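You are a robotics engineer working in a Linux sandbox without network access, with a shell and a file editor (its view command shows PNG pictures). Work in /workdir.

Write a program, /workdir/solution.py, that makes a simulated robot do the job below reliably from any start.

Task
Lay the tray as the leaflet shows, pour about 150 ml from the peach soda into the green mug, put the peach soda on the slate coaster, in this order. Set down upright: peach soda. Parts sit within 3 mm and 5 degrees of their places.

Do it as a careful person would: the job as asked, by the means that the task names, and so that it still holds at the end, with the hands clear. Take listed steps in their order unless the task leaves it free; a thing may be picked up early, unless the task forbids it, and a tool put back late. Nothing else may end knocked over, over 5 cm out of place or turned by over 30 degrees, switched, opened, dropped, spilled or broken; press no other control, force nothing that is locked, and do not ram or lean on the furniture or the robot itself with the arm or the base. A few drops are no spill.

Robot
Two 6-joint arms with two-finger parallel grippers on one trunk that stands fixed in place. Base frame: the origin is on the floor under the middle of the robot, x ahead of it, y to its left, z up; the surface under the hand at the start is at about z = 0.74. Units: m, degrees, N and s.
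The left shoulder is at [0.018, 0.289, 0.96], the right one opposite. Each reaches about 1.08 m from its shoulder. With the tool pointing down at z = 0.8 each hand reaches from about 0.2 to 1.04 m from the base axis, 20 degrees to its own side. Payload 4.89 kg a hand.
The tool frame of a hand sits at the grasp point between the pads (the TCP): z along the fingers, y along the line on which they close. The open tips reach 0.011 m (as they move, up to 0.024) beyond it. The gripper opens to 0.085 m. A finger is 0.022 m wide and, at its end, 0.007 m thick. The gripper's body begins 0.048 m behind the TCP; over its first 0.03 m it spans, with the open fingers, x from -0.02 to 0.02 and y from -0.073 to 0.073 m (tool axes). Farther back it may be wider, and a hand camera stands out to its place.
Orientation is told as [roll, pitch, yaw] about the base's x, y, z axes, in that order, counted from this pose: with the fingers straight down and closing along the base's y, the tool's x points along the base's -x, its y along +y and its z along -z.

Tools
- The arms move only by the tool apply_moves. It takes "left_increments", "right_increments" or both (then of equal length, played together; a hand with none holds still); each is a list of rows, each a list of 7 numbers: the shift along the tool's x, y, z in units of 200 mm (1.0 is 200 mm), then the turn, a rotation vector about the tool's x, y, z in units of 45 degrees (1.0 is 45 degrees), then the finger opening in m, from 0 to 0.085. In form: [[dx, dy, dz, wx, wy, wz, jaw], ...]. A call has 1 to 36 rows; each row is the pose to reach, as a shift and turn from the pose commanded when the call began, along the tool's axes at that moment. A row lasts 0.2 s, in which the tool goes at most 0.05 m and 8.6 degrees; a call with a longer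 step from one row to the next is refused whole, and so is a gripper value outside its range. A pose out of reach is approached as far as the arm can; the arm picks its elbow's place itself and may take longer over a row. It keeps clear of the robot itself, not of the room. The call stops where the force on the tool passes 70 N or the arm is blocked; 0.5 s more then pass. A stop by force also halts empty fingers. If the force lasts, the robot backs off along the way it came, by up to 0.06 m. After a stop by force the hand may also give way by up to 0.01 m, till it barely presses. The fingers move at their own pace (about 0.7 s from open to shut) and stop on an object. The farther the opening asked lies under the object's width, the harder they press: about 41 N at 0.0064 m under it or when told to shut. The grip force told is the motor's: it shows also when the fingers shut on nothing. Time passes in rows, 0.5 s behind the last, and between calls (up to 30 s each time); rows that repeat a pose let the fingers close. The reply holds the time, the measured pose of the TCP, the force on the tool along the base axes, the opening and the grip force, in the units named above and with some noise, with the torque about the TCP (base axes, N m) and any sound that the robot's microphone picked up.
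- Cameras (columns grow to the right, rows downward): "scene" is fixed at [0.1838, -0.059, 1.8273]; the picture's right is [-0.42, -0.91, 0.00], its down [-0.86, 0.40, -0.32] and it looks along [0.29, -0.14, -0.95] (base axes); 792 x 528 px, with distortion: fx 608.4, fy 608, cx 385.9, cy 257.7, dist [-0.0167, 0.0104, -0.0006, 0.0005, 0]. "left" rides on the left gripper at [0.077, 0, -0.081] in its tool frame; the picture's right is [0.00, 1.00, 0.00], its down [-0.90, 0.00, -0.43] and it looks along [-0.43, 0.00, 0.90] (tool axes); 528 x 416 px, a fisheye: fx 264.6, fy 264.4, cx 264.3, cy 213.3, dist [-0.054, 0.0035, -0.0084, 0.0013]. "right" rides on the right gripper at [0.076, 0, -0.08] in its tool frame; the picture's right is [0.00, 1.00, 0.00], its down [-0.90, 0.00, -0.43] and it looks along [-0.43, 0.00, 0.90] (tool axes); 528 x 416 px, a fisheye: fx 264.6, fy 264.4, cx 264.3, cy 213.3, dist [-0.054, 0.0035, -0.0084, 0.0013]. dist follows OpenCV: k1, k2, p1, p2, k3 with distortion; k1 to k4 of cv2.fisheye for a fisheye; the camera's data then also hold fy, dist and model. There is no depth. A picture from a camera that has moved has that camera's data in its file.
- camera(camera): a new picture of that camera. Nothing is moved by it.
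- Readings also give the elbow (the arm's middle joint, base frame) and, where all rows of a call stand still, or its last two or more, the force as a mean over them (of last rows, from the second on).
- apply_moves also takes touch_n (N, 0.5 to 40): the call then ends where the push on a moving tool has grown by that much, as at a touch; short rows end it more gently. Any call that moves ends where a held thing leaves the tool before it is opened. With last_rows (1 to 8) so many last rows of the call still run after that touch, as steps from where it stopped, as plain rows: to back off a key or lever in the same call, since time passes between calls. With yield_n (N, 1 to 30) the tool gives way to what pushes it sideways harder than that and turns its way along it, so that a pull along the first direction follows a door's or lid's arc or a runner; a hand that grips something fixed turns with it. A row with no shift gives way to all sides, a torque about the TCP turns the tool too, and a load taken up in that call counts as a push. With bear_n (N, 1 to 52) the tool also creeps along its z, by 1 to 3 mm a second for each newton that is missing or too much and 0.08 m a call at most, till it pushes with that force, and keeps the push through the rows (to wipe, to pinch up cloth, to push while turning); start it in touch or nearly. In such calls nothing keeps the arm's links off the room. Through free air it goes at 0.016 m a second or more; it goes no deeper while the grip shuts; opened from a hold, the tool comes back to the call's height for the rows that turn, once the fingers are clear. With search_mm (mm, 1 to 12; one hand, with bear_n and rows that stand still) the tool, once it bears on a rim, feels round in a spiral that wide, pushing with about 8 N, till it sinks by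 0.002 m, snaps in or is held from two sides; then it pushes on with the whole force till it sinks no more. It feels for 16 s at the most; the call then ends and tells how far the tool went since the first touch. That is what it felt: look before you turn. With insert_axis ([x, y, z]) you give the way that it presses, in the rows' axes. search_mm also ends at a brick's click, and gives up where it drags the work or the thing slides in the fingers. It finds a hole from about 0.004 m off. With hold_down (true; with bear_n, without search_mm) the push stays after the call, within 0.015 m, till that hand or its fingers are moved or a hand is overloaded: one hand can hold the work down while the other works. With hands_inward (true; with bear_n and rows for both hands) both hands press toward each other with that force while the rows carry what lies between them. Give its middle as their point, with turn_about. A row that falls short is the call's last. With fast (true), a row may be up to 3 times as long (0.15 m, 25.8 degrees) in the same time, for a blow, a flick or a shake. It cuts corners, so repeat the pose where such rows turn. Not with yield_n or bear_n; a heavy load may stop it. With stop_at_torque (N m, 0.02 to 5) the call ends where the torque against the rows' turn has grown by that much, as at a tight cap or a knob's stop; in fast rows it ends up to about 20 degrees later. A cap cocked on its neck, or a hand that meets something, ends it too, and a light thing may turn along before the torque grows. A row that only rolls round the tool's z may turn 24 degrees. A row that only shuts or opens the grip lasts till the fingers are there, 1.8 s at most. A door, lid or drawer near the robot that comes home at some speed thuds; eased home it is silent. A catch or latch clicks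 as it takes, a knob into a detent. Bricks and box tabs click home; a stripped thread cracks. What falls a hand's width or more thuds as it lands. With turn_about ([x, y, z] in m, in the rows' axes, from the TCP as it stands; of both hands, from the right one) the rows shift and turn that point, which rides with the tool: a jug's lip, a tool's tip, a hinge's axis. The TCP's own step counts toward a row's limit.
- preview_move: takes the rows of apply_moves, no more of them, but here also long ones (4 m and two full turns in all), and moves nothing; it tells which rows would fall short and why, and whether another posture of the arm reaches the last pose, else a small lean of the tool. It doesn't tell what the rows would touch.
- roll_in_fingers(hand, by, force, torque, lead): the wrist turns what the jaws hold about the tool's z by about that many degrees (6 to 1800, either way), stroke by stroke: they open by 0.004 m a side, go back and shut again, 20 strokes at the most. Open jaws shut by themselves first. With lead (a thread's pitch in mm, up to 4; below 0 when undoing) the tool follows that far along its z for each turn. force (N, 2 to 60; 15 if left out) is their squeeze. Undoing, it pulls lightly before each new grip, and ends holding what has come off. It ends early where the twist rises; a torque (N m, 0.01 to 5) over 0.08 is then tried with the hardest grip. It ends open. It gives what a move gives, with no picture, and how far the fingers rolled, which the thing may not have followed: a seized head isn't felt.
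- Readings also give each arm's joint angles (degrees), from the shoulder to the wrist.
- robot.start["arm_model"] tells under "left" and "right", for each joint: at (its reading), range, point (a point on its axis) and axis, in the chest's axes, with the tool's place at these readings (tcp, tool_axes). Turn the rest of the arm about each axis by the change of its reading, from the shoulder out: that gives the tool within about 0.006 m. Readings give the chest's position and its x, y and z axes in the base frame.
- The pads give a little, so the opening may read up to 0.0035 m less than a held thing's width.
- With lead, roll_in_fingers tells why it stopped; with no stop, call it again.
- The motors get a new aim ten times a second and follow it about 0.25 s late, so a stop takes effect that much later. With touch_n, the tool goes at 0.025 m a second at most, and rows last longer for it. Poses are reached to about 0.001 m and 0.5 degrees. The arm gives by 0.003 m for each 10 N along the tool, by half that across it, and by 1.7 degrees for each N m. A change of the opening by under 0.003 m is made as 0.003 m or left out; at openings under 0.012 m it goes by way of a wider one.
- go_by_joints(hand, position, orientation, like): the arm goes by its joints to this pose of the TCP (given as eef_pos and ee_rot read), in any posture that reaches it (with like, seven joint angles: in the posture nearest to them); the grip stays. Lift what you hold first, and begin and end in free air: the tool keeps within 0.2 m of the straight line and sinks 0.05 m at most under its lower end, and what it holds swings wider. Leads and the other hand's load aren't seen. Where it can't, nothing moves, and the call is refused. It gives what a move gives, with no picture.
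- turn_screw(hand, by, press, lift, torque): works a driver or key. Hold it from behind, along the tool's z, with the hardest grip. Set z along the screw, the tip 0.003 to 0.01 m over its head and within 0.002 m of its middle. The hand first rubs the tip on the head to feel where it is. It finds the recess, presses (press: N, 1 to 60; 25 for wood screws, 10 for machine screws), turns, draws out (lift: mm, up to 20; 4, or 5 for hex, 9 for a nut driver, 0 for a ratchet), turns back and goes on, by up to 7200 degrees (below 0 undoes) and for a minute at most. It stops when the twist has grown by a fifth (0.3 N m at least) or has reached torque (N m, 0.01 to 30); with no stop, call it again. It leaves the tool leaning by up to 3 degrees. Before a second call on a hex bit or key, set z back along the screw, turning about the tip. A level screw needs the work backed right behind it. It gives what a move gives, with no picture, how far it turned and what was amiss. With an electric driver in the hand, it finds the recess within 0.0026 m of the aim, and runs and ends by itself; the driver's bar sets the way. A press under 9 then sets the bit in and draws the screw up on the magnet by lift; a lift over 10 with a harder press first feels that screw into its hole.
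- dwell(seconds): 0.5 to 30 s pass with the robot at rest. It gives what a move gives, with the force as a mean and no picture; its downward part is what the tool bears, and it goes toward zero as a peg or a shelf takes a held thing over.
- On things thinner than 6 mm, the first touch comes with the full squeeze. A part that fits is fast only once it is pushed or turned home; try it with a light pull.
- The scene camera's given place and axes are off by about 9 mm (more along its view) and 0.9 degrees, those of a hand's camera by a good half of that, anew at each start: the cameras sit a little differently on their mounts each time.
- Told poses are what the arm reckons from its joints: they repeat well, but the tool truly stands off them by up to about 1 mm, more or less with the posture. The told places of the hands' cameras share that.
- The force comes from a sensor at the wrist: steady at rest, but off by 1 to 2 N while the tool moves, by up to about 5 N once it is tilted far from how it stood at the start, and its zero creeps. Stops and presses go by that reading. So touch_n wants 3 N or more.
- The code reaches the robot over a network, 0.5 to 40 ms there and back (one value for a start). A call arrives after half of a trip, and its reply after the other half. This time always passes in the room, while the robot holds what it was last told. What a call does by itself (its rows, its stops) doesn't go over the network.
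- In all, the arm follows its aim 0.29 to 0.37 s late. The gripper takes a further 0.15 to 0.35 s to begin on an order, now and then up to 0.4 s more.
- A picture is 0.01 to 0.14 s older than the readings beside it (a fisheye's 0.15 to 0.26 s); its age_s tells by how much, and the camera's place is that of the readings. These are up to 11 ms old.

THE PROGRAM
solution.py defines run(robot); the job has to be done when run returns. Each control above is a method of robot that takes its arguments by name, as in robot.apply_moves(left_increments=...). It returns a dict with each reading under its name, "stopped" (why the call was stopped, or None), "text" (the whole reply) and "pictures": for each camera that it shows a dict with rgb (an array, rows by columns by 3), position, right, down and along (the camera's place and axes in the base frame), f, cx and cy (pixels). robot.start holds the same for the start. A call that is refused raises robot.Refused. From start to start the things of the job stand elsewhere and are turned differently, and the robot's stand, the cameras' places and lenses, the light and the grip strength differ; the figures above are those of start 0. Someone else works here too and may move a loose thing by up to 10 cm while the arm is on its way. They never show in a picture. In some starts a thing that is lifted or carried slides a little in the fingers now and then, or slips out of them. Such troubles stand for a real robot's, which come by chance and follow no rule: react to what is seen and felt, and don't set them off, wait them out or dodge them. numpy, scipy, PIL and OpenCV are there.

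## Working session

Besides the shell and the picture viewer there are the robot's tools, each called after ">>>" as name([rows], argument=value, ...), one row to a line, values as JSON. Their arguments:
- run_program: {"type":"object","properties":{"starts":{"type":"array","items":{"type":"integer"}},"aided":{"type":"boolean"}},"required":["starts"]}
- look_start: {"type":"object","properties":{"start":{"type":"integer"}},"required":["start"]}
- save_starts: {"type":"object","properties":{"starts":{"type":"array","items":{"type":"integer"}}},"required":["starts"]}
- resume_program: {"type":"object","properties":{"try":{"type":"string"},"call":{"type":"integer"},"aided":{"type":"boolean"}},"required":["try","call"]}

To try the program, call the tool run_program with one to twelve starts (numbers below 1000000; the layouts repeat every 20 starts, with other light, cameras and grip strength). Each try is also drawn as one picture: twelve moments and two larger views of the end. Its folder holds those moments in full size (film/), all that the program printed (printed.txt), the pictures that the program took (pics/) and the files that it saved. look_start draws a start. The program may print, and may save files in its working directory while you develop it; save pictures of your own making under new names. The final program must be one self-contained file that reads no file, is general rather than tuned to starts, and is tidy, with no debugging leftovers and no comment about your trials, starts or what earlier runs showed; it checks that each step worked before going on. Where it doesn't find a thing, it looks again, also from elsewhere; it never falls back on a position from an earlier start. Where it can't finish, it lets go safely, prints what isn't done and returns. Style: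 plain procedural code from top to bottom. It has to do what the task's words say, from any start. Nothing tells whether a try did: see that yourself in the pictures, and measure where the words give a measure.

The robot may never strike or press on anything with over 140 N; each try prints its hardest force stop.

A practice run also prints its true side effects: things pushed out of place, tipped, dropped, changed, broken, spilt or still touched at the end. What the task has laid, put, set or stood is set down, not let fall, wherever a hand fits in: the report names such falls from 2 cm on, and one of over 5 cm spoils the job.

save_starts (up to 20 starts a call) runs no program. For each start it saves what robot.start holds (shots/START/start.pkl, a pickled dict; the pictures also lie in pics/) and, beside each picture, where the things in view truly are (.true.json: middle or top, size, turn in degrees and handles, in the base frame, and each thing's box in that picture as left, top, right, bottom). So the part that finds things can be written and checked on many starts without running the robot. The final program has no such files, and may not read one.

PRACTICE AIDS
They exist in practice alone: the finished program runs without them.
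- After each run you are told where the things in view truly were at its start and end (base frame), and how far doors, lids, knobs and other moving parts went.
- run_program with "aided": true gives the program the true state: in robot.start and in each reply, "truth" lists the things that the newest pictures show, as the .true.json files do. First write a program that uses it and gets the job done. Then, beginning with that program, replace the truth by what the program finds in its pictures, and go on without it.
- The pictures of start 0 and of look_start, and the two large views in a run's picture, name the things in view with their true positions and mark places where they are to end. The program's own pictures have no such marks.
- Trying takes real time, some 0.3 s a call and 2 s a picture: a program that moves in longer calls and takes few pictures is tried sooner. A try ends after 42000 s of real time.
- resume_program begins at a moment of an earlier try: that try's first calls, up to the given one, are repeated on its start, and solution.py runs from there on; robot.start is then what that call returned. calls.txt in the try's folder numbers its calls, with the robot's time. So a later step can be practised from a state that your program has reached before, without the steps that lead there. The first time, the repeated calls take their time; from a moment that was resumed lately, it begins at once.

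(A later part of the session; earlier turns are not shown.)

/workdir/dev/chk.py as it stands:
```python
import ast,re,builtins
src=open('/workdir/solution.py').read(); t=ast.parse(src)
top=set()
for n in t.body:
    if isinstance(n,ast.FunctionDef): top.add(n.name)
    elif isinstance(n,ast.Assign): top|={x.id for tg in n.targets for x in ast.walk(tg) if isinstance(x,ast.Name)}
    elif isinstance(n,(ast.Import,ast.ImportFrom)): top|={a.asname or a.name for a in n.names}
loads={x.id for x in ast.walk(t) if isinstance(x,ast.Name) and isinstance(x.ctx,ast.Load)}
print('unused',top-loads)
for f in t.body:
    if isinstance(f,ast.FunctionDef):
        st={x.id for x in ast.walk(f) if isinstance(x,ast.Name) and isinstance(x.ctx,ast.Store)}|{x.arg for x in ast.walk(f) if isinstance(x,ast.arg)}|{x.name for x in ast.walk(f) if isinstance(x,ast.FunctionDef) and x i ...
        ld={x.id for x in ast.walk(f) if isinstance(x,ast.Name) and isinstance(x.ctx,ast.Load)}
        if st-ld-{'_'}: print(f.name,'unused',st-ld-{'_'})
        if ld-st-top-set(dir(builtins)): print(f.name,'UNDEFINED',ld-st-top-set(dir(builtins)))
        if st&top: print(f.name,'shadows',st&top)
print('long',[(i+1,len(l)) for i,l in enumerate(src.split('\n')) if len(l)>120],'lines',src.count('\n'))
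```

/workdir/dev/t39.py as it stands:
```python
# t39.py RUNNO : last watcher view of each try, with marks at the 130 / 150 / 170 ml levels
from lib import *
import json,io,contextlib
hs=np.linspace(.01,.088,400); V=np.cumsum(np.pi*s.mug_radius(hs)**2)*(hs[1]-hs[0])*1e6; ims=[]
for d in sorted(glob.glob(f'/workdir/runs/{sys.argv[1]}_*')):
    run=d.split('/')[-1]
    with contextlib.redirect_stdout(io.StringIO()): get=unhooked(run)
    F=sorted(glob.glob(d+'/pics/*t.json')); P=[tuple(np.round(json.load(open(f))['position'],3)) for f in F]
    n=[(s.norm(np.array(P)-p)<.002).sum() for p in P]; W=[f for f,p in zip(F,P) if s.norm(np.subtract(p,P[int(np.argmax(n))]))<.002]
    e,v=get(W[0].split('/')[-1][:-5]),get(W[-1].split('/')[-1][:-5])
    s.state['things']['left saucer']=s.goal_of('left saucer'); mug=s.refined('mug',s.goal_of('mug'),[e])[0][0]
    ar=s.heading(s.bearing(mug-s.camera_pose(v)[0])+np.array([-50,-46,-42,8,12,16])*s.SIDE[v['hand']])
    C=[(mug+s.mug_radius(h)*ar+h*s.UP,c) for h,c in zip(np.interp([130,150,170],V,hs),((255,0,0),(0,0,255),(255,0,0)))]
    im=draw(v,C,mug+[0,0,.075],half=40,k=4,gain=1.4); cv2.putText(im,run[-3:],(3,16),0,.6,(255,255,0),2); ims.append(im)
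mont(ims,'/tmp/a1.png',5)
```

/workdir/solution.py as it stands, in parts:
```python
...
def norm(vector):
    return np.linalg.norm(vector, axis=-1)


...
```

>>> run_program(starts=[260,261,262,263,264,265,266,267,268,269], aided=false)

```text
start 260: the program ran to its end; ended at 566 s after 341 calls; force stops 0; side effects: none; picture: runs/061_start260/film.png
truly, at the start (base frame, m): cork saucer middle [0.383, -0.147, 0.748], turned 12.0 degrees; cork saucer middle [0.43, -0.349, 0.748], turned -68.0 degrees; green mug middle [0.414, 0.201, 0.784], turned 110.0 degrees; lime slice middle [0.415, 0.322, 0.78], turned 10.0 degrees; olive pot middle [0.54, -0.303, 0.765], turned 19.0 degrees; olive pot lid middle [0.404, -0.49, 0.756], turned 7.0 degrees; steel straw middle [0.547, 0.196, 0.826], turned -102.0 degrees; stirrer middle [0.567, 0.294, 0.816], turned -102.0 degrees; olive pick middle [0.557, 0.245, 0.792], turned -102.0 degrees; peach soda middle [0.587, -0.585, 0.847], turned -112.0 degrees; slate coaster top [0.573, -0.443, 0.748], turned 87.0 degrees; straw block middle [0.557, 0.245, 0.758], turned -102.0 degrees
truly, at the end (base frame, m): cork saucer middle [0.523, 0.023, 0.757], turned 27.0 degrees; cork saucer middle [0.522, -0.122, 0.757], turned -28.0 degrees; green mug middle [0.522, 0.04, 0.797], turned 90.0 degrees; lime slice middle [0.557, 0.023, 0.841], turned 1.0 degrees; olive pot middle [0.523, -0.121, 0.778], turned 34.0 degrees; olive pot lid middle [0.524, -0.122, 0.811], turned 64.0 degrees; steel straw middle [0.601, 0.08, 0.835], turned -120.0 degrees; stirrer middle [0.6, -0.051, 0.825], turned -50.0 degrees; olive pick middle [0.6, -0.181, 0.801], turned -135.0 degrees; peach soda middle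 [0.574, -0.444, 0.855], turned -109.0 degrees; slate coaster top [0.573, -0.443, 0.748], turned 87.0 degrees; bottle cap middle [0.477, -0.564, 0.748], turned 154.0 degrees
The right saucer slipped out of the fingers.
The stirrer slipped out of the fingers.
About 155 ml are in the mug.
The tray is laid, the soda is poured and the bottle stands on the coaster.

start 261: the program ran to its end; ended at 466 s after 291 calls; force stops 0; side effects: none; picture: runs/061_start261/film.png
truly, at the start (base frame, m): cork saucer middle [0.432, 0.07, 0.748], turned -115.0 degrees; cork saucer middle [0.701, -0.287, 0.748], turned -147.0 degrees; green mug middle [0.544, 0.219, 0.784], turned 95.0 degrees; lime slice middle [0.612, 0.369, 0.78], turned -2.0 degrees; olive pot middle [0.464, -0.138, 0.765], turned 138.0 degrees; olive pot lid middle [0.565, -0.297, 0.756], turned -97.0 degrees; steel straw middle [0.667, 0.171, 0.826], turned -110.0 degrees; stirrer middle [0.7, 0.265, 0.816], turned -110.0 degrees; olive pick middle [0.683, 0.218, 0.792], turned -110.0 degrees; peach soda middle [0.536, -0.417, 0.847], turned -114.0 degrees; slate coaster top [0.71, -0.457, 0.748], turned -108.0 degrees; straw block middle [0.683, 0.218, 0.758], turned -110.0 degrees
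truly, at the end (base frame, m): cork saucer middle [0.623, 0.021, 0.757], turned -115.0 degrees; cork saucer middle [0.622, -0.123, 0.757], turned -116.0 degrees; green mug middle [0.623, 0.039, 0.797], turned 90.0 degrees; lime slice middle [0.658, 0.021, 0.841], turned 0.0 degrees; olive pot middle [0.622, -0.124, 0.778], turned 149.0 degrees; olive pot lid middle [0.622, -0.124, 0.811], turned -71.0 degrees; steel straw middle [0.701, 0.079, 0.835], turned -120.0 degrees; stirrer middle [0.701, -0.05, 0.826], turned 165.0 degrees; olive pick middle [0.701, -0.181, 0.801], turned -135.0 degrees; peach soda middle [0.711, -0.457, 0.855], turned -95.0 degrees; slate coaster top [0.71, -0.457, 0.748], turned -108.0 degrees; bottle cap middle [0.485, -0.534, 0.748], turned -159.0 degrees
About 152 ml are in the mug.
The tray is laid, the soda is poured and the bottle stands on the coaster.

start 262: the program ran to its end; ended at 521 s after 301 calls; force stops 0; side effects: none; picture: runs/061_start262/film.png
truly, at the start (base frame, m): cork saucer middle [0.46, 0.135, 0.748], turned -133.0 degrees; cork saucer middle [0.611, -0.23, 0.748], turned -87.0 degrees; green mug middle [0.658, 0.373, 0.784], turned 87.0 degrees; lime slice middle [0.478, 0.399, 0.78], turned 19.0 degrees; olive pot middle [0.481, -0.151, 0.765], turned 143.0 degrees; olive pot lid middle [0.822, -0.21, 0.756], turned 114.0 degrees; steel straw middle [0.776, 0.261, 0.826], turned -89.0 degrees; stirrer middle [0.774, 0.361, 0.816], turned -89.0 degrees; olive pick middle [0.775, 0.311, 0.792], turned -89.0 degrees; peach soda middle [0.643, -0.406, 0.847], turned -75.0 degrees; slate coaster top [0.759, -0.333, 0.748], turned -89.0 degrees; garnish dish middle [0.511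, 0.411, 0.76], turned -71.0 degrees; straw block middle [0.775, 0.311, 0.758], turned -89.0 degrees; drinks tray middle [0.64, 0.05, 0.76], turned -90.0 degrees
truly, at the end (base frame, m): cork saucer middle [0.623, 0.122, 0.757], turned -148.0 degrees; cork saucer middle [0.623, -0.022, 0.757], turned -72.0 degrees; green mug middle [0.624, 0.139, 0.797], turned 90.0 degrees; lime slice middle [0.659, 0.122, 0.841], turned 0.0 degrees; olive pot middle [0.623, -0.022, 0.778], turned 149.0 degrees; olive pot lid middle [0.623, -0.022, 0.811], turned 114.0 degrees; steel straw middle [0.701, 0.18, 0.835], turned -95.0 degrees; stirrer middle [0.701, 0.05, 0.825], turned 180.0 degrees; olive pick middle [0.701, -0.08, 0.801], turned -120.0 degrees; peach soda middle [0.76, -0.333, 0.855], turned -53.0 degrees; slate coaster top [0.759, -0.333, 0.748], turned -89.0 degrees
The pot slipped out of the fingers.
About 154 ml are in the mug.
The tray is laid, the soda is poured and the bottle stands on the coaster.

start 263: the program ran to its end; ended at 481 s after 275 calls; force stops 0; side effects: none; picture: runs/061_start263/film.png
truly, at the start (base frame, m): cork saucer middle [0.661, 0.379, 0.748], turned 157.0 degrees; cork saucer middle [0.558, -0.194, 0.748], turned 91.0 degrees; green mug middle [0.849, 0.557, 0.784], turned 51.0 degrees; lime slice middle [0.495, 0.41, 0.78], turned -14.0 degrees; olive pot middle [0.657, -0.127, 0.765], turned 159.0 degrees; olive pot lid middle [0.823, -0.182, 0.756], turned -144.0 degrees; steel straw middle [0.793, 0.339, 0.826], turned -105.0 degrees; stirrer middle [0.819, 0.435, 0.816], turned -105.0 degrees; olive pick middle [0.806, 0.387, 0.792], turned -105.0 degrees; peach soda middle [0.561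, -0.349, 0.847], turned -162.0 degrees; slate coaster top [0.679, -0.312, 0.748], turned 6.0 degrees; garnish dish middle [0.53, 0.402, 0.76], turned -104.0 degrees; straw block middle [0.806, 0.387, 0.758], turned -105.0 degrees; drinks tray middle [0.69, 0.1, 0.76], turned -90.0 degrees
truly, at the end (base frame, m): cork saucer middle [0.673, 0.171, 0.757], turned 112.0 degrees; cork saucer middle [0.673, 0.027, 0.757], turned 76.0 degrees; green mug middle [0.674, 0.188, 0.797], turned 90.0 degrees; lime slice middle [0.709, 0.171, 0.841], turned 1.0 degrees; olive pot middle [0.673, 0.028, 0.778], turned -146.0 degrees; olive pot lid middle [0.673, 0.028, 0.811], turned -121.0 degrees; steel straw middle [0.751, 0.229, 0.835], turned -105.0 degrees; stirrer middle [0.751, 0.1, 0.825], turned -179.0 degrees; olive pick middle [0.751, -0.03, 0.801], turned -135.0 degrees; peach soda middle [0.68, -0.312, 0.855], turned -136.0 degrees; slate coaster top [0.679, -0.312, 0.748], turned 6.0 degrees; short slat middle [0.495, -0.94, 0.765], turned -90.0 degrees
About 146 ml are in the mug.
The tray is laid, the soda is poured and the bottle stands on the coaster.

start 264: the program ran to its end; ended at 500 s after 295 calls; force stops 0; side effects: none; picture: runs/061_start264/film.png
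truly, at the start (base frame, m): cork saucer middle [0.651, 0.281, 0.748], turned 110.0 degrees; cork saucer middle [0.528, -0.314, 0.748], turned 31.0 degrees; green mug middle [0.935, 0.35, 0.784], turned -82.0 degrees; lime slice middle [0.554, 0.397, 0.78], turned 19.0 degrees; olive pot middle [0.543, -0.126, 0.765], turned 15.0 degrees; olive pot lid middle [0.684, -0.283, 0.756], turned -4.0 degrees; steel straw middle [0.826, 0.214, 0.826], turned -70.0 degrees; stirrer middle [0.792, 0.308, 0.816], turned -70.0 degrees; olive pick middle [0.809, 0.261, 0.792], turned -70.0 degrees; peach soda middle [0.738, -0.404, 0.847], turned 81.0 degrees; slate coaster top [0.83, -0.287, 0.748], turned -93.0 degrees; garnish dish middle [0.588, 0.408, 0.76], turned -71.0 degrees; drinks tray middle [0.69, 0.0, 0.76], turned -90.0 degrees
truly, at the end (base frame, m): cork saucer middle [0.674, 0.073, 0.757], turned 81.0 degrees; cork saucer middle [0.672, -0.072, 0.757], turned 62.0 degrees; green mug middle [0.674, 0.09, 0.797], turned 90.0 degrees; lime slice middle [0.709, 0.073, 0.841], turned 0.0 degrees; olive pot middle [0.673, -0.072, 0.778], turned 44.0 degrees; olive pot lid middle [0.672, -0.072, 0.811], turned 13.0 degrees; steel straw middle [0.751, 0.13, 0.835], turned -75.0 degrees; stirrer middle [0.75, 0.0, 0.825], turned -46.0 degrees; olive pick middle [0.751, -0.13, 0.801], turned -105.0 degrees; peach soda middle [0.831, -0.286, 0.855], turned 90.0 degrees; slate coaster top [0.83, -0.287, 0.748], turned -93.0 degrees
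About 149 ml are in the mug.
The tray is laid, the soda is poured and the bottle stands on the coaster.

start 265: the program ran to its end; ended at 499 s after 288 calls; force stops 0; side effects: none; picture: runs/061_start265/film.png
truly, at the start (base frame, m): cork saucer middle [0.457, 0.241, 0.748], turned -81.0 degrees; cork saucer middle [0.467, -0.018, 0.748], turned 11.0 degrees; green mug middle [0.578, 0.371, 0.784], turned -101.0 degrees; lime slice middle [0.427, 0.485, 0.78], turned -2.0 degrees; olive pot middle [0.755, -0.272, 0.765], turned 15.0 degrees; olive pot lid middle [0.776, -0.112, 0.756], turned 0.0 degrees; steel straw middle [0.698, 0.351, 0.826], turned -101.0 degrees; stirrer middle [0.718, 0.449, 0.816], turned -101.0 degrees; olive pick middle [0.708, 0.4, 0.792], turned -101.0 degrees; peach soda middle [0.5, -0.282, 0.847], turned -150.0 degrees; slate coaster top [0.628, -0.239, 0.748], turned 7.0 degrees; drinks tray middle [0.64, 0.1, 0.76], turned -90.0 degrees
truly, at the end (base frame, m): cork saucer middle [0.623, 0.172, 0.757], turned -96.0 degrees; cork saucer middle [0.623, 0.029, 0.757], turned 10.0 degrees; green mug middle [0.624, 0.19, 0.797], turned 90.0 degrees; lime slice middle [0.659, 0.173, 0.841], turned 0.0 degrees; olive pot middle [0.623, 0.029, 0.778], turned 45.0 degrees; olive pot lid middle [0.623, 0.029, 0.811], turned 18.0 degrees; steel straw middle [0.701, 0.23, 0.835], turned -75.0 degrees; stirrer middle [0.701, 0.101, 0.825], turned 180.0 degrees; olive pick middle [0.701, -0.029, 0.801], turned -120.0 degrees; peach soda middle [0.628, -0.239, 0.855], turned 135.0 degrees; slate coaster top [0.628, -0.239, 0.748], turned 7.0 degrees; short slat middle [0.445, -0.94, 0.765], turned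 -90.0 degrees; garnish dish middle [0.463, 0.483, 0.76], turned -92.0 degrees; short slat middle [0.505, -0.94, 0.765], turned -90.0 degrees
About 148 ml are in the mug.
The tray is laid, the soda is poured and the bottle stands on the coaster.

start 266: the program ran to its end; ended at 415 s after 268 calls; force stops 0; side effects: none; picture: runs/061_start266/film.png
truly, at the start (base frame, m): cork saucer middle [0.533, 0.384, 0.748], turned -84.0 degrees; cork saucer middle [0.506, -0.097, 0.748], turned -86.0 degrees; green mug middle [0.644, 0.397, 0.784], turned 79.0 degrees; lime slice middle [0.523, 0.561, 0.78], turned 10.0 degrees; olive pot middle [0.538, 0.101, 0.765], turned -59.0 degrees; olive pot lid middle [0.845, -0.1, 0.756], turned 136.0 degrees; steel straw middle [0.776, 0.425, 0.826], turned -71.0 degrees; stirrer middle [0.744, 0.52, 0.816], turned -71.0 degrees; olive pick middle [0.76, 0.473, 0.792], turned -71.0 degrees; peach soda middle [0.539, -0.298, 0.847], turned 42.0 degrees; slate coaster top [0.701, -0.202, 0.748], turned 20.0 degrees
truly, at the end (base frame, m): cork saucer middle [0.673, 0.222, 0.757], turned -69.0 degrees; cork saucer middle [0.672, 0.078, 0.757], turned -72.0 degrees; green mug middle [0.673, 0.24, 0.797], turned 90.0 degrees; lime slice middle [0.708, 0.222, 0.841], turned 0.0 degrees; olive pot middle [0.672, 0.078, 0.778], turned -81.0 degrees; olive pot lid middle [0.673, 0.078, 0.811], turned 146.0 degrees; steel straw middle [0.751, 0.28, 0.835], turned -45.0 degrees; stirrer middle [0.751, 0.149, 0.825], turned 180.0 degrees; olive pick middle [0.751, 0.02, 0.801], turned -104.0 degrees; peach soda middle [0.702, -0.202, 0.855], turned 71.0 degrees; slate coaster top [0.701,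 -0.202, 0.748], turned 20.0 degrees; short slat middle [0.495, -0.89, 0.765], turned -90.0 degrees; garnish dish middle [0.558, 0.567, 0.76], turned -80.0 degrees; short slat middle [0.555, -0.89, 0.765], turned -90.0 degrees
About 148 ml are in the mug.
The tray is laid, the soda is poured and the bottle stands on the coaster.

start 267: the program ran to its end; ended at 484 s after 297 calls; force stops 0; side effects: none; picture: runs/061_start267/film.png
truly, at the start (base frame, m): cork saucer middle [0.379, 0.067, 0.748], turned -130.0 degrees; cork saucer middle [0.376, -0.352, 0.748], turned 126.0 degrees; green mug middle [0.537, 0.301, 0.784], turned -119.0 degrees; lime slice middle [0.335, 0.265, 0.78], turned 2.0 degrees; olive pot middle [0.369, -0.125, 0.765], turned -107.0 degrees; olive pot lid middle [0.491, -0.319, 0.756], turned 74.0 degrees; steel straw middle [0.64, 0.19, 0.826], turned -90.0 degrees; stirrer middle [0.64, 0.29, 0.816], turned -90.0 degrees; olive pick middle [0.64, 0.24, 0.792], turned -90.0 degrees; peach soda middle [0.446, -0.522, 0.847], turned -134.0 degrees; slate coaster top [0.68, -0.432, 0.748], turned -95.0 degrees; straw block middle [0.64, 0.24, 0.758], turned -90.0 degrees; garnish dish middle [0.37, 0.266, 0.76], turned -88.0 degrees
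truly, at the end (base frame, m): cork saucer middle [0.523, 0.022, 0.757], turned -145.0 degrees; cork saucer middle [0.523, -0.122, 0.757], turned -138.0 degrees; green mug middle [0.524, 0.039, 0.797], turned 90.0 degrees; lime slice middle [0.558, 0.022, 0.841], turned 0.0 degrees; olive pot middle [0.523, -0.122, 0.778], turned -109.0 degrees; olive pot lid middle [0.523, -0.121, 0.811], turned 100.0 degrees; steel straw middle [0.601, 0.08, 0.835], turned -90.0 degrees; stirrer middle [0.601, -0.051, 0.825], turned 162.0 degrees; olive pick middle [0.601, -0.18, 0.801], turned -137.0 degrees; peach soda middle [0.681, -0.432, 0.855], turned 156.0 degrees; slate coaster top [0.68, -0.432, 0.748], turned -95.0 degrees; bottle cap middle [0.452, -0.62, 0.748], turned 166.0 degrees
About 146 ml are in the mug.
The tray is laid, the soda is poured and the bottle stands on the coaster.

start 268: the program ran to its end; ended at 485 s after 288 calls; force stops 0; side effects: none; picture: runs/061_start268/film.png
truly, at the start (base frame, m): cork saucer middle [0.661, 0.484, 0.748], turned -9.0 degrees; cork saucer middle [0.366, -0.151, 0.748], turned 125.0 degrees; green mug middle [0.37, 0.212, 0.784], turned 105.0 degrees; lime slice middle [0.415, 0.339, 0.78], turned 29.0 degrees; olive pot middle [0.609, -0.183, 0.765], turned 120.0 degrees; olive pot lid middle [0.653, -0.342, 0.756], turned 175.0 degrees; steel straw middle [0.604, 0.27, 0.826], turned -62.0 degrees; stirrer middle [0.556, 0.358, 0.816], turned -62.0 degrees; olive pick middle [0.58, 0.314, 0.792], turned -62.0 degrees; peach soda middle [0.377, -0.294, 0.847], turned 45.0 degrees; slate coaster top [0.522, -0.358, 0.748], turned 83.0 degrees
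truly, at the end (base frame, m): cork saucer middle [0.523, 0.121, 0.757], turned -53.0 degrees; cork saucer middle [0.524, -0.022, 0.757], turned 125.0 degrees; green mug middle [0.523, 0.138, 0.797], turned 90.0 degrees; lime slice middle [0.558, 0.12, 0.841], turned 0.0 degrees; olive pot middle [0.523, -0.022, 0.778], turned 149.0 degrees; olive pot lid middle [0.523, -0.023, 0.811], turned -156.0 degrees; steel straw middle [0.601, 0.179, 0.835], turned -69.0 degrees; stirrer middle [0.601, 0.05, 0.825], turned -46.0 degrees; olive pick middle [0.601, -0.08, 0.801], turned -90.0 degrees; peach soda middle [0.522, -0.358, 0.855], turned -19.0 degrees; slate coaster top [0.522, -0.358, 0.748], turned 83.0 degrees; short slat middle [0.345, -0.99, 0.765], turned -90.0 degrees; short slat middle [0.405, -0.99, 0.765], turned -90.0 degrees; bottle cap middle [0.359, -0.418, 0.748], turned 164.0 degrees
About 151 ml are in the mug.
The tray is laid, the soda is poured and the bottle stands on the coaster.

start 269: the program ran to its end; ended at 431 s after 265 calls; force stops 0; side effects: none; picture: runs/061_start269/film.png
truly, at the start (base frame, m): cork saucer middle [0.648, 0.285, 0.748], turned -101.0 degrees; cork saucer middle [0.698, -0.229, 0.748], turned 125.0 degrees; green mug middle [0.75, 0.431, 0.784], turned 105.0 degrees; lime slice middle [0.534, 0.462, 0.78], turned 17.0 degrees; olive pot middle [0.557, -0.014, 0.765], turned -97.0 degrees; olive pot lid middle [0.909, -0.203, 0.756], turned -121.0 degrees; steel straw middle [0.847, 0.257, 0.826], turned -101.0 degrees; stirrer middle [0.867, 0.355, 0.816], turned -101.0 degrees; olive pick middle [0.857, 0.306, 0.792], turned -101.0 degrees; peach soda middle [0.653,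 -0.35, 0.847], turned -41.0 degrees; slate coaster top [0.887, -0.338, 0.748], turned -79.0 degrees
truly, at the end (base frame, m): cork saucer middle [0.724, 0.122, 0.757], turned -83.0 degrees; cork saucer middle [0.723, -0.023, 0.757], turned 140.0 degrees; green mug middle [0.724, 0.139, 0.797], turned 90.0 degrees; lime slice middle [0.758, 0.122, 0.841], turned -1.0 degrees; olive pot middle [0.723, -0.023, 0.778], turned -97.0 degrees; olive pot lid middle [0.723, -0.022, 0.811], turned -130.0 degrees; steel straw middle [0.801, 0.18, 0.835], turned -90.0 degrees; stirrer middle [0.801, 0.05, 0.825], turned 180.0 degrees; olive pick middle [0.801, -0.08, 0.801], turned -135.0 degrees; peach soda middle [0.888, -0.338, 0.855], turned -45.0 degrees; slate coaster top [0.887, -0.338, 0.748], turned -79.0 degrees
About 149 ml are in the mug.
The tray is laid, the soda is poured and the bottle stands on the coaster.
```

>>> save_starts(starts=[260,261,262,263,264,265,266,267,268,269])

```text
shots/260: start.pkl, pics/000_scene.true.json, pics/000_right.true.json, pics/000_left.true.json
shots/261: start.pkl, pics/000_scene.true.json, pics/000_right.true.json, pics/000_left.true.json
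shots/262: start.pkl, pics/000_scene.true.json, pics/000_right.true.json, pics/000_left.true.json
shots/263: start.pkl, pics/000_scene.true.json, pics/000_right.true.json, pics/000_left.true.json
shots/264: start.pkl, pics/000_scene.true.json, pics/000_right.true.json, pics/000_left.true.json
shots/265: start.pkl, pics/000_scene.true.json, pics/000_right.true.json, pics/000_left.true.json
shots/266: start.pkl, pics/000_scene.true.json, pics/000_right.true.json, pics/000_left.true.json
shots/267: start.pkl, pics/000_scene.true.json, pics/000_right.true.json, pics/000_left.true.json
shots/268: start.pkl, pics/000_scene.true.json, pics/000_right.true.json, pics/000_left.true.json
shots/269: start.pkl, pics/000_scene.true.json, pics/000_right.true.json, pics/000_left.true.json
```

```bash
cd /workdir/dev; OMP_NUM_THREADS=1 python3 t39.py 061
python3 - <<'E'
import numpy as np
# true end places (mm) as reported: tray centre, then saucerL, saucerR, mug, lime, pot, lid, straw, stirrer, pick, bottle, coaster
D={250:((540,0),[523,72,522,-72,524,89,559,71,523,-72,523,-73,601,130,601,-1,601,-130],(620,-386,619,-387)),
251:((640,50),[623,123,623,-22,622,139,657,123,623,-21,623,-21,701,180,701,50,701,-80],(692,-359,690,-359)),
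252:((690,150),[673,222,673,78,673,239,708,222,673,78,672,77,751,280,751,150,751,19],(705,-236,704,-237)),
253:((640,50),[624,123,623,-22,623,140,658,122,623,-23,624,-23,701,179,701,50,700,-81],(705,-362,704,-364)),
254:((640,0),[623,72,624,-72,622,89,656,72,623,-72,623,-73,701,130,701,-1,701,-130],(714,-382,713,-381)),
255:((740,0),[723,71,722,-74,722,88,757,70,723,-74,722,-74,800,128,800,-1,800,-131],(689,-279,688,-279)),
256:((690,100),[674,173,672,28,674,189,710,172,673,28,674,28,752,230,751,100,751,-30],(843,-301,840,-301)),
257:((690,100),[673,172,672,29,674,190,708,172,674,27,673,27,751,230,752,100,751,-31],(695,-333,692,-333)),
258:((640,0),[623,72,623,-71,623,89,658,72,624,-71,624,-71,701,130,701,0,701,-130],(677,-414,679,-414)),
259:((690,100),[673,172,673,28,673,190,708,172,673,28,672,28,751,230,751,100,751,-30],(819,-287,818,-287)),
260:((540,-50),[523,23,522,-122,522,40,557,23,523,-121,524,-122,601,80,600,-51,600,-181],(574,-444,573,-443)),
261:((640,-50),[623,21,622,-123,623,39,658,21,622,-124,622,-124,701,79,701,-50,701,-181],(711,-457,710,-457)),
262:((640,50),[623,122,623,-22,624,139,659,122,623,-22,623,-22,701,180,701,50,701,-80],(760,-333,759,-333)),
263:((690,100),[673,171,673,27,674,188,709,171,673,28,673,28,751,229,751,100,751,-30],(680,-312,679,-312)),
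264:((690,0),[674,73,672,-72,674,90,709,73,673,-72,672,-72,751,130,750,0,751,-130],(831,-286,830,-287)),
265:((640,100),[623,172,623,29,624,190,659,173,623,29,623,29,701,230,701,101,701,-29],(628,-239,628,-239)),
266:((690,150),[673,222,672,78,673,240,708,222,672,78,673,78,751,280,751,149,751,20],(702,-202,701,-202)),
267:((540,-50),[523,22,523,-122,524,39,558,22,523,-122,523,-121,601,80,601,-51,601,-180],(681,-432,680,-432)),
268:((540,50),[523,121,524,-22,523,138,558,120,523,-22,523,-23,601,179,601,50,601,-80],(522,-358,522,-358)),
269:((740,50),[724,122,723,-23,724,139,758,122,723,-23,723,-22,801,180,801,50,801,-80],(888,-338,887,-338))}
E=np.array([(-17,72),(-17,-72),(-17,89.2),(18,72),(-17,-72),(-17,-72),(61,130),(61,0),(61,-130)])
for k,(t,p,b) in D.items():
    e=np.linalg.norm(np.reshape(p,(9,2))-t-E,axis=1); print(k,'worst part %.1f mm'%e.max(),'bottle from coaster middle %.1f'%np.hypot(b[0]-b[2],b[1]-b[3]))
E
cmp ../solution.py bak13/solution.py && cmp ../solution.py ../runs/061_start269/solution.py && echo same; python3 chk.py; grep -nE "open\(|pickle|truth|import |imwrite|\.save|TODO|debug|start [0-9]|run [0-9]" ../solution.py; grep -n "print(" ../solution.py; head -30 ../solution.py
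```

```text
250 worst part 1.4 mm bottle from coaster middle 1.4
251 worst part 1.4 mm bottle from coaster middle 2.0
252 worst part 1.4 mm bottle from coaster middle 1.4
253 worst part 1.4 mm bottle from coaster middle 2.2
254 worst part 2.0 mm bottle from coaster middle 1.4
255 worst part 2.2 mm bottle from coaster middle 1.0
256 worst part 2.0 mm bottle from coaster middle 3.0
257 worst part 1.4 mm bottle from coaster middle 3.0
258 worst part 1.4 mm bottle from coaster middle 2.0
259 worst part 1.0 mm bottle from coaster middle 1.0
260 worst part 1.4 mm bottle from coaster middle 1.4
261 worst part 2.2 mm bottle from coaster middle 1.0
262 worst part 1.0 mm bottle from coaster middle 1.0
263 worst part 1.6 mm bottle from coaster middle 1.0
264 worst part 1.4 mm bottle from coaster middle 1.4
265 worst part 1.4 mm bottle from coaster middle 0.0
266 worst part 1.0 mm bottle from coaster middle 1.0
267 worst part 1.0 mm bottle from coaster middle 1.0
268 worst part 2.0 mm bottle from coaster middle 0.0
269 worst part 1.0 mm bottle from coaster middle 1.0
same
unused {'run'}
pads_outline unused {'eye'}
run UNDEFINED {'trouble'}
long [] lines 2010
10:from collections import namedtuple
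12:import cv2
13:import numpy as np
14:from scipy.optimize import least_squares
15:from scipy.spatial.distance import cdist
16:from scipy.spatial.transform import Rotation
1379:            lay_in_the_open(name)
1525:def lay_in_the_open(name):
1963:    print(f"About {poured:.0f} ml are in the mug.")
1980:        print(f"The {name} slipped out of the fingers.")
2001:        print("The tray is laid, the soda is poured and the bottle stands on the coaster.")
2003:        print(f"Stopped, as {trouble}. Not done: {', '.join(step[0] for step in steps)}.")
2010:        print(f"The hands stay where they are, as {trouble}.")
"""Lay the drinks tray, pour 150 ml of peach soda into the mug and put the bottle on the coaster.

The leaflet asks for: a cork saucer in each recess; the mug on the left saucer with its handle to the
left and the olive pot on the right one; the lime slice on the far side of the mug's rim; the lid on
the pot; straw, stirrer and olive pick in the left, middle and right socket.

A pose of a hand is six numbers: x, y, z of the TCP, then yaw (about the vertical), lean (fingertips
swung forward about the closing line) and tip (about the level line along the yaw), in degrees.
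"""
from collections import namedtuple

import cv2
import numpy as np
from scipy.optimize import least_squares
from scipy.spatial.distance import cdist
from scipy.spatial.transform import Rotation

HANDS, SIDE, OTHER = ("left", "right"), {"left": 1.0, "right": -1.0}, {"left": "right", "right": "left"}
ARM_BASE, UPPER_ARM, FOREARM = np.array([0.06, 0.42, 0.96]), 0.425, 0.392
WRIST_ASIDE, WRIST_LINK, HAND_LENGTH = 0.1333, 0.0997, 0.242
X, Y, UP = np.eye(3)
FINGERS_DOWN = np.diag([-1.0, 1.0, -1.0])
WIDE = 0.085
TABLE = 0.74

# Sizes of the things in m. Heights count from a thing's foot; places on the tray are in its own axes.
TRAY_HALF, TRAY_WALL, TRAY_FLOOR = (0.09, 0.16), 0.024, 0.014
RECESSES, RECESS_FLOOR = {"left saucer": (-0.017, 0.072), "right saucer": (-0.017, -0.072)}, 0.009
SOCKETS = {"straw": (0.061, 0.13), "stirrer": (0.061, 0.0), "pick": (0.061, -0.13)}
SOCKET_TOP, SOCKET_FLOOR, SOCKET_RADIUS = 0.041, 0.015, 0.0077
```

View /tmp/a1.png

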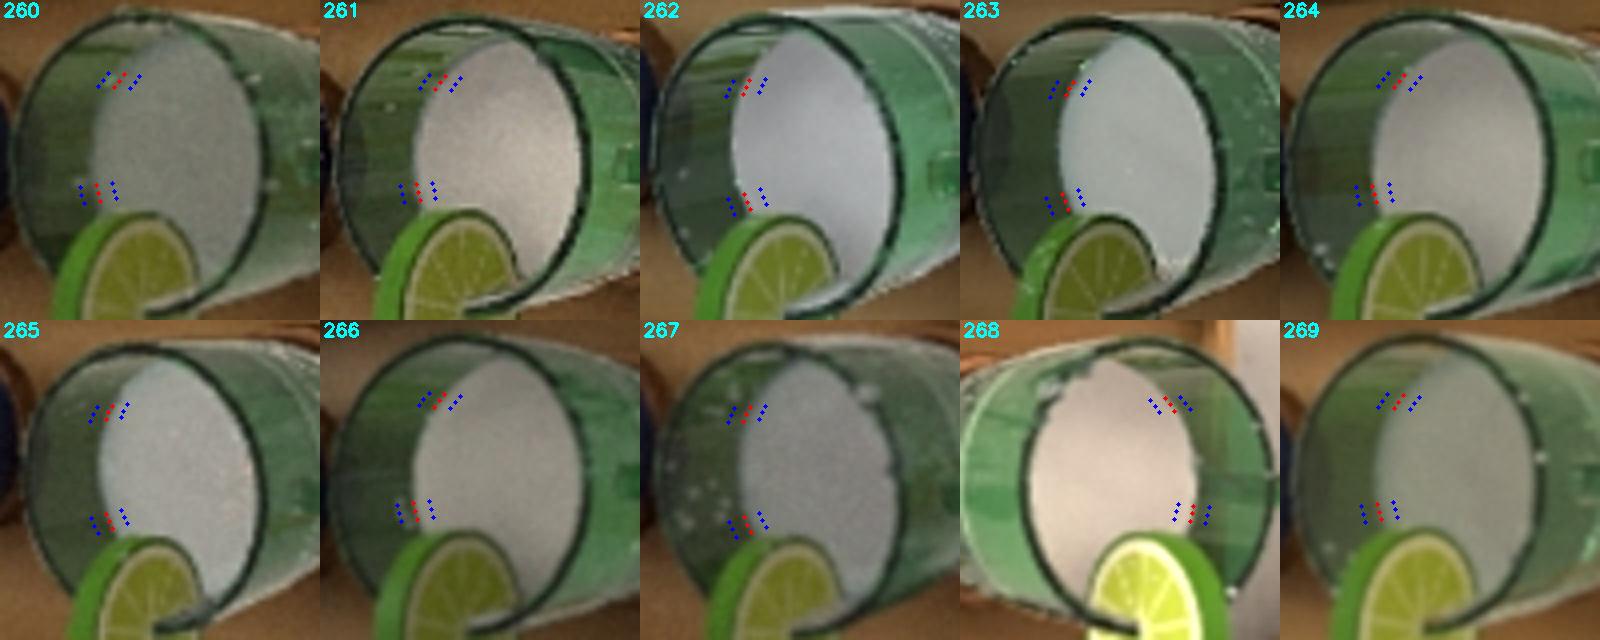

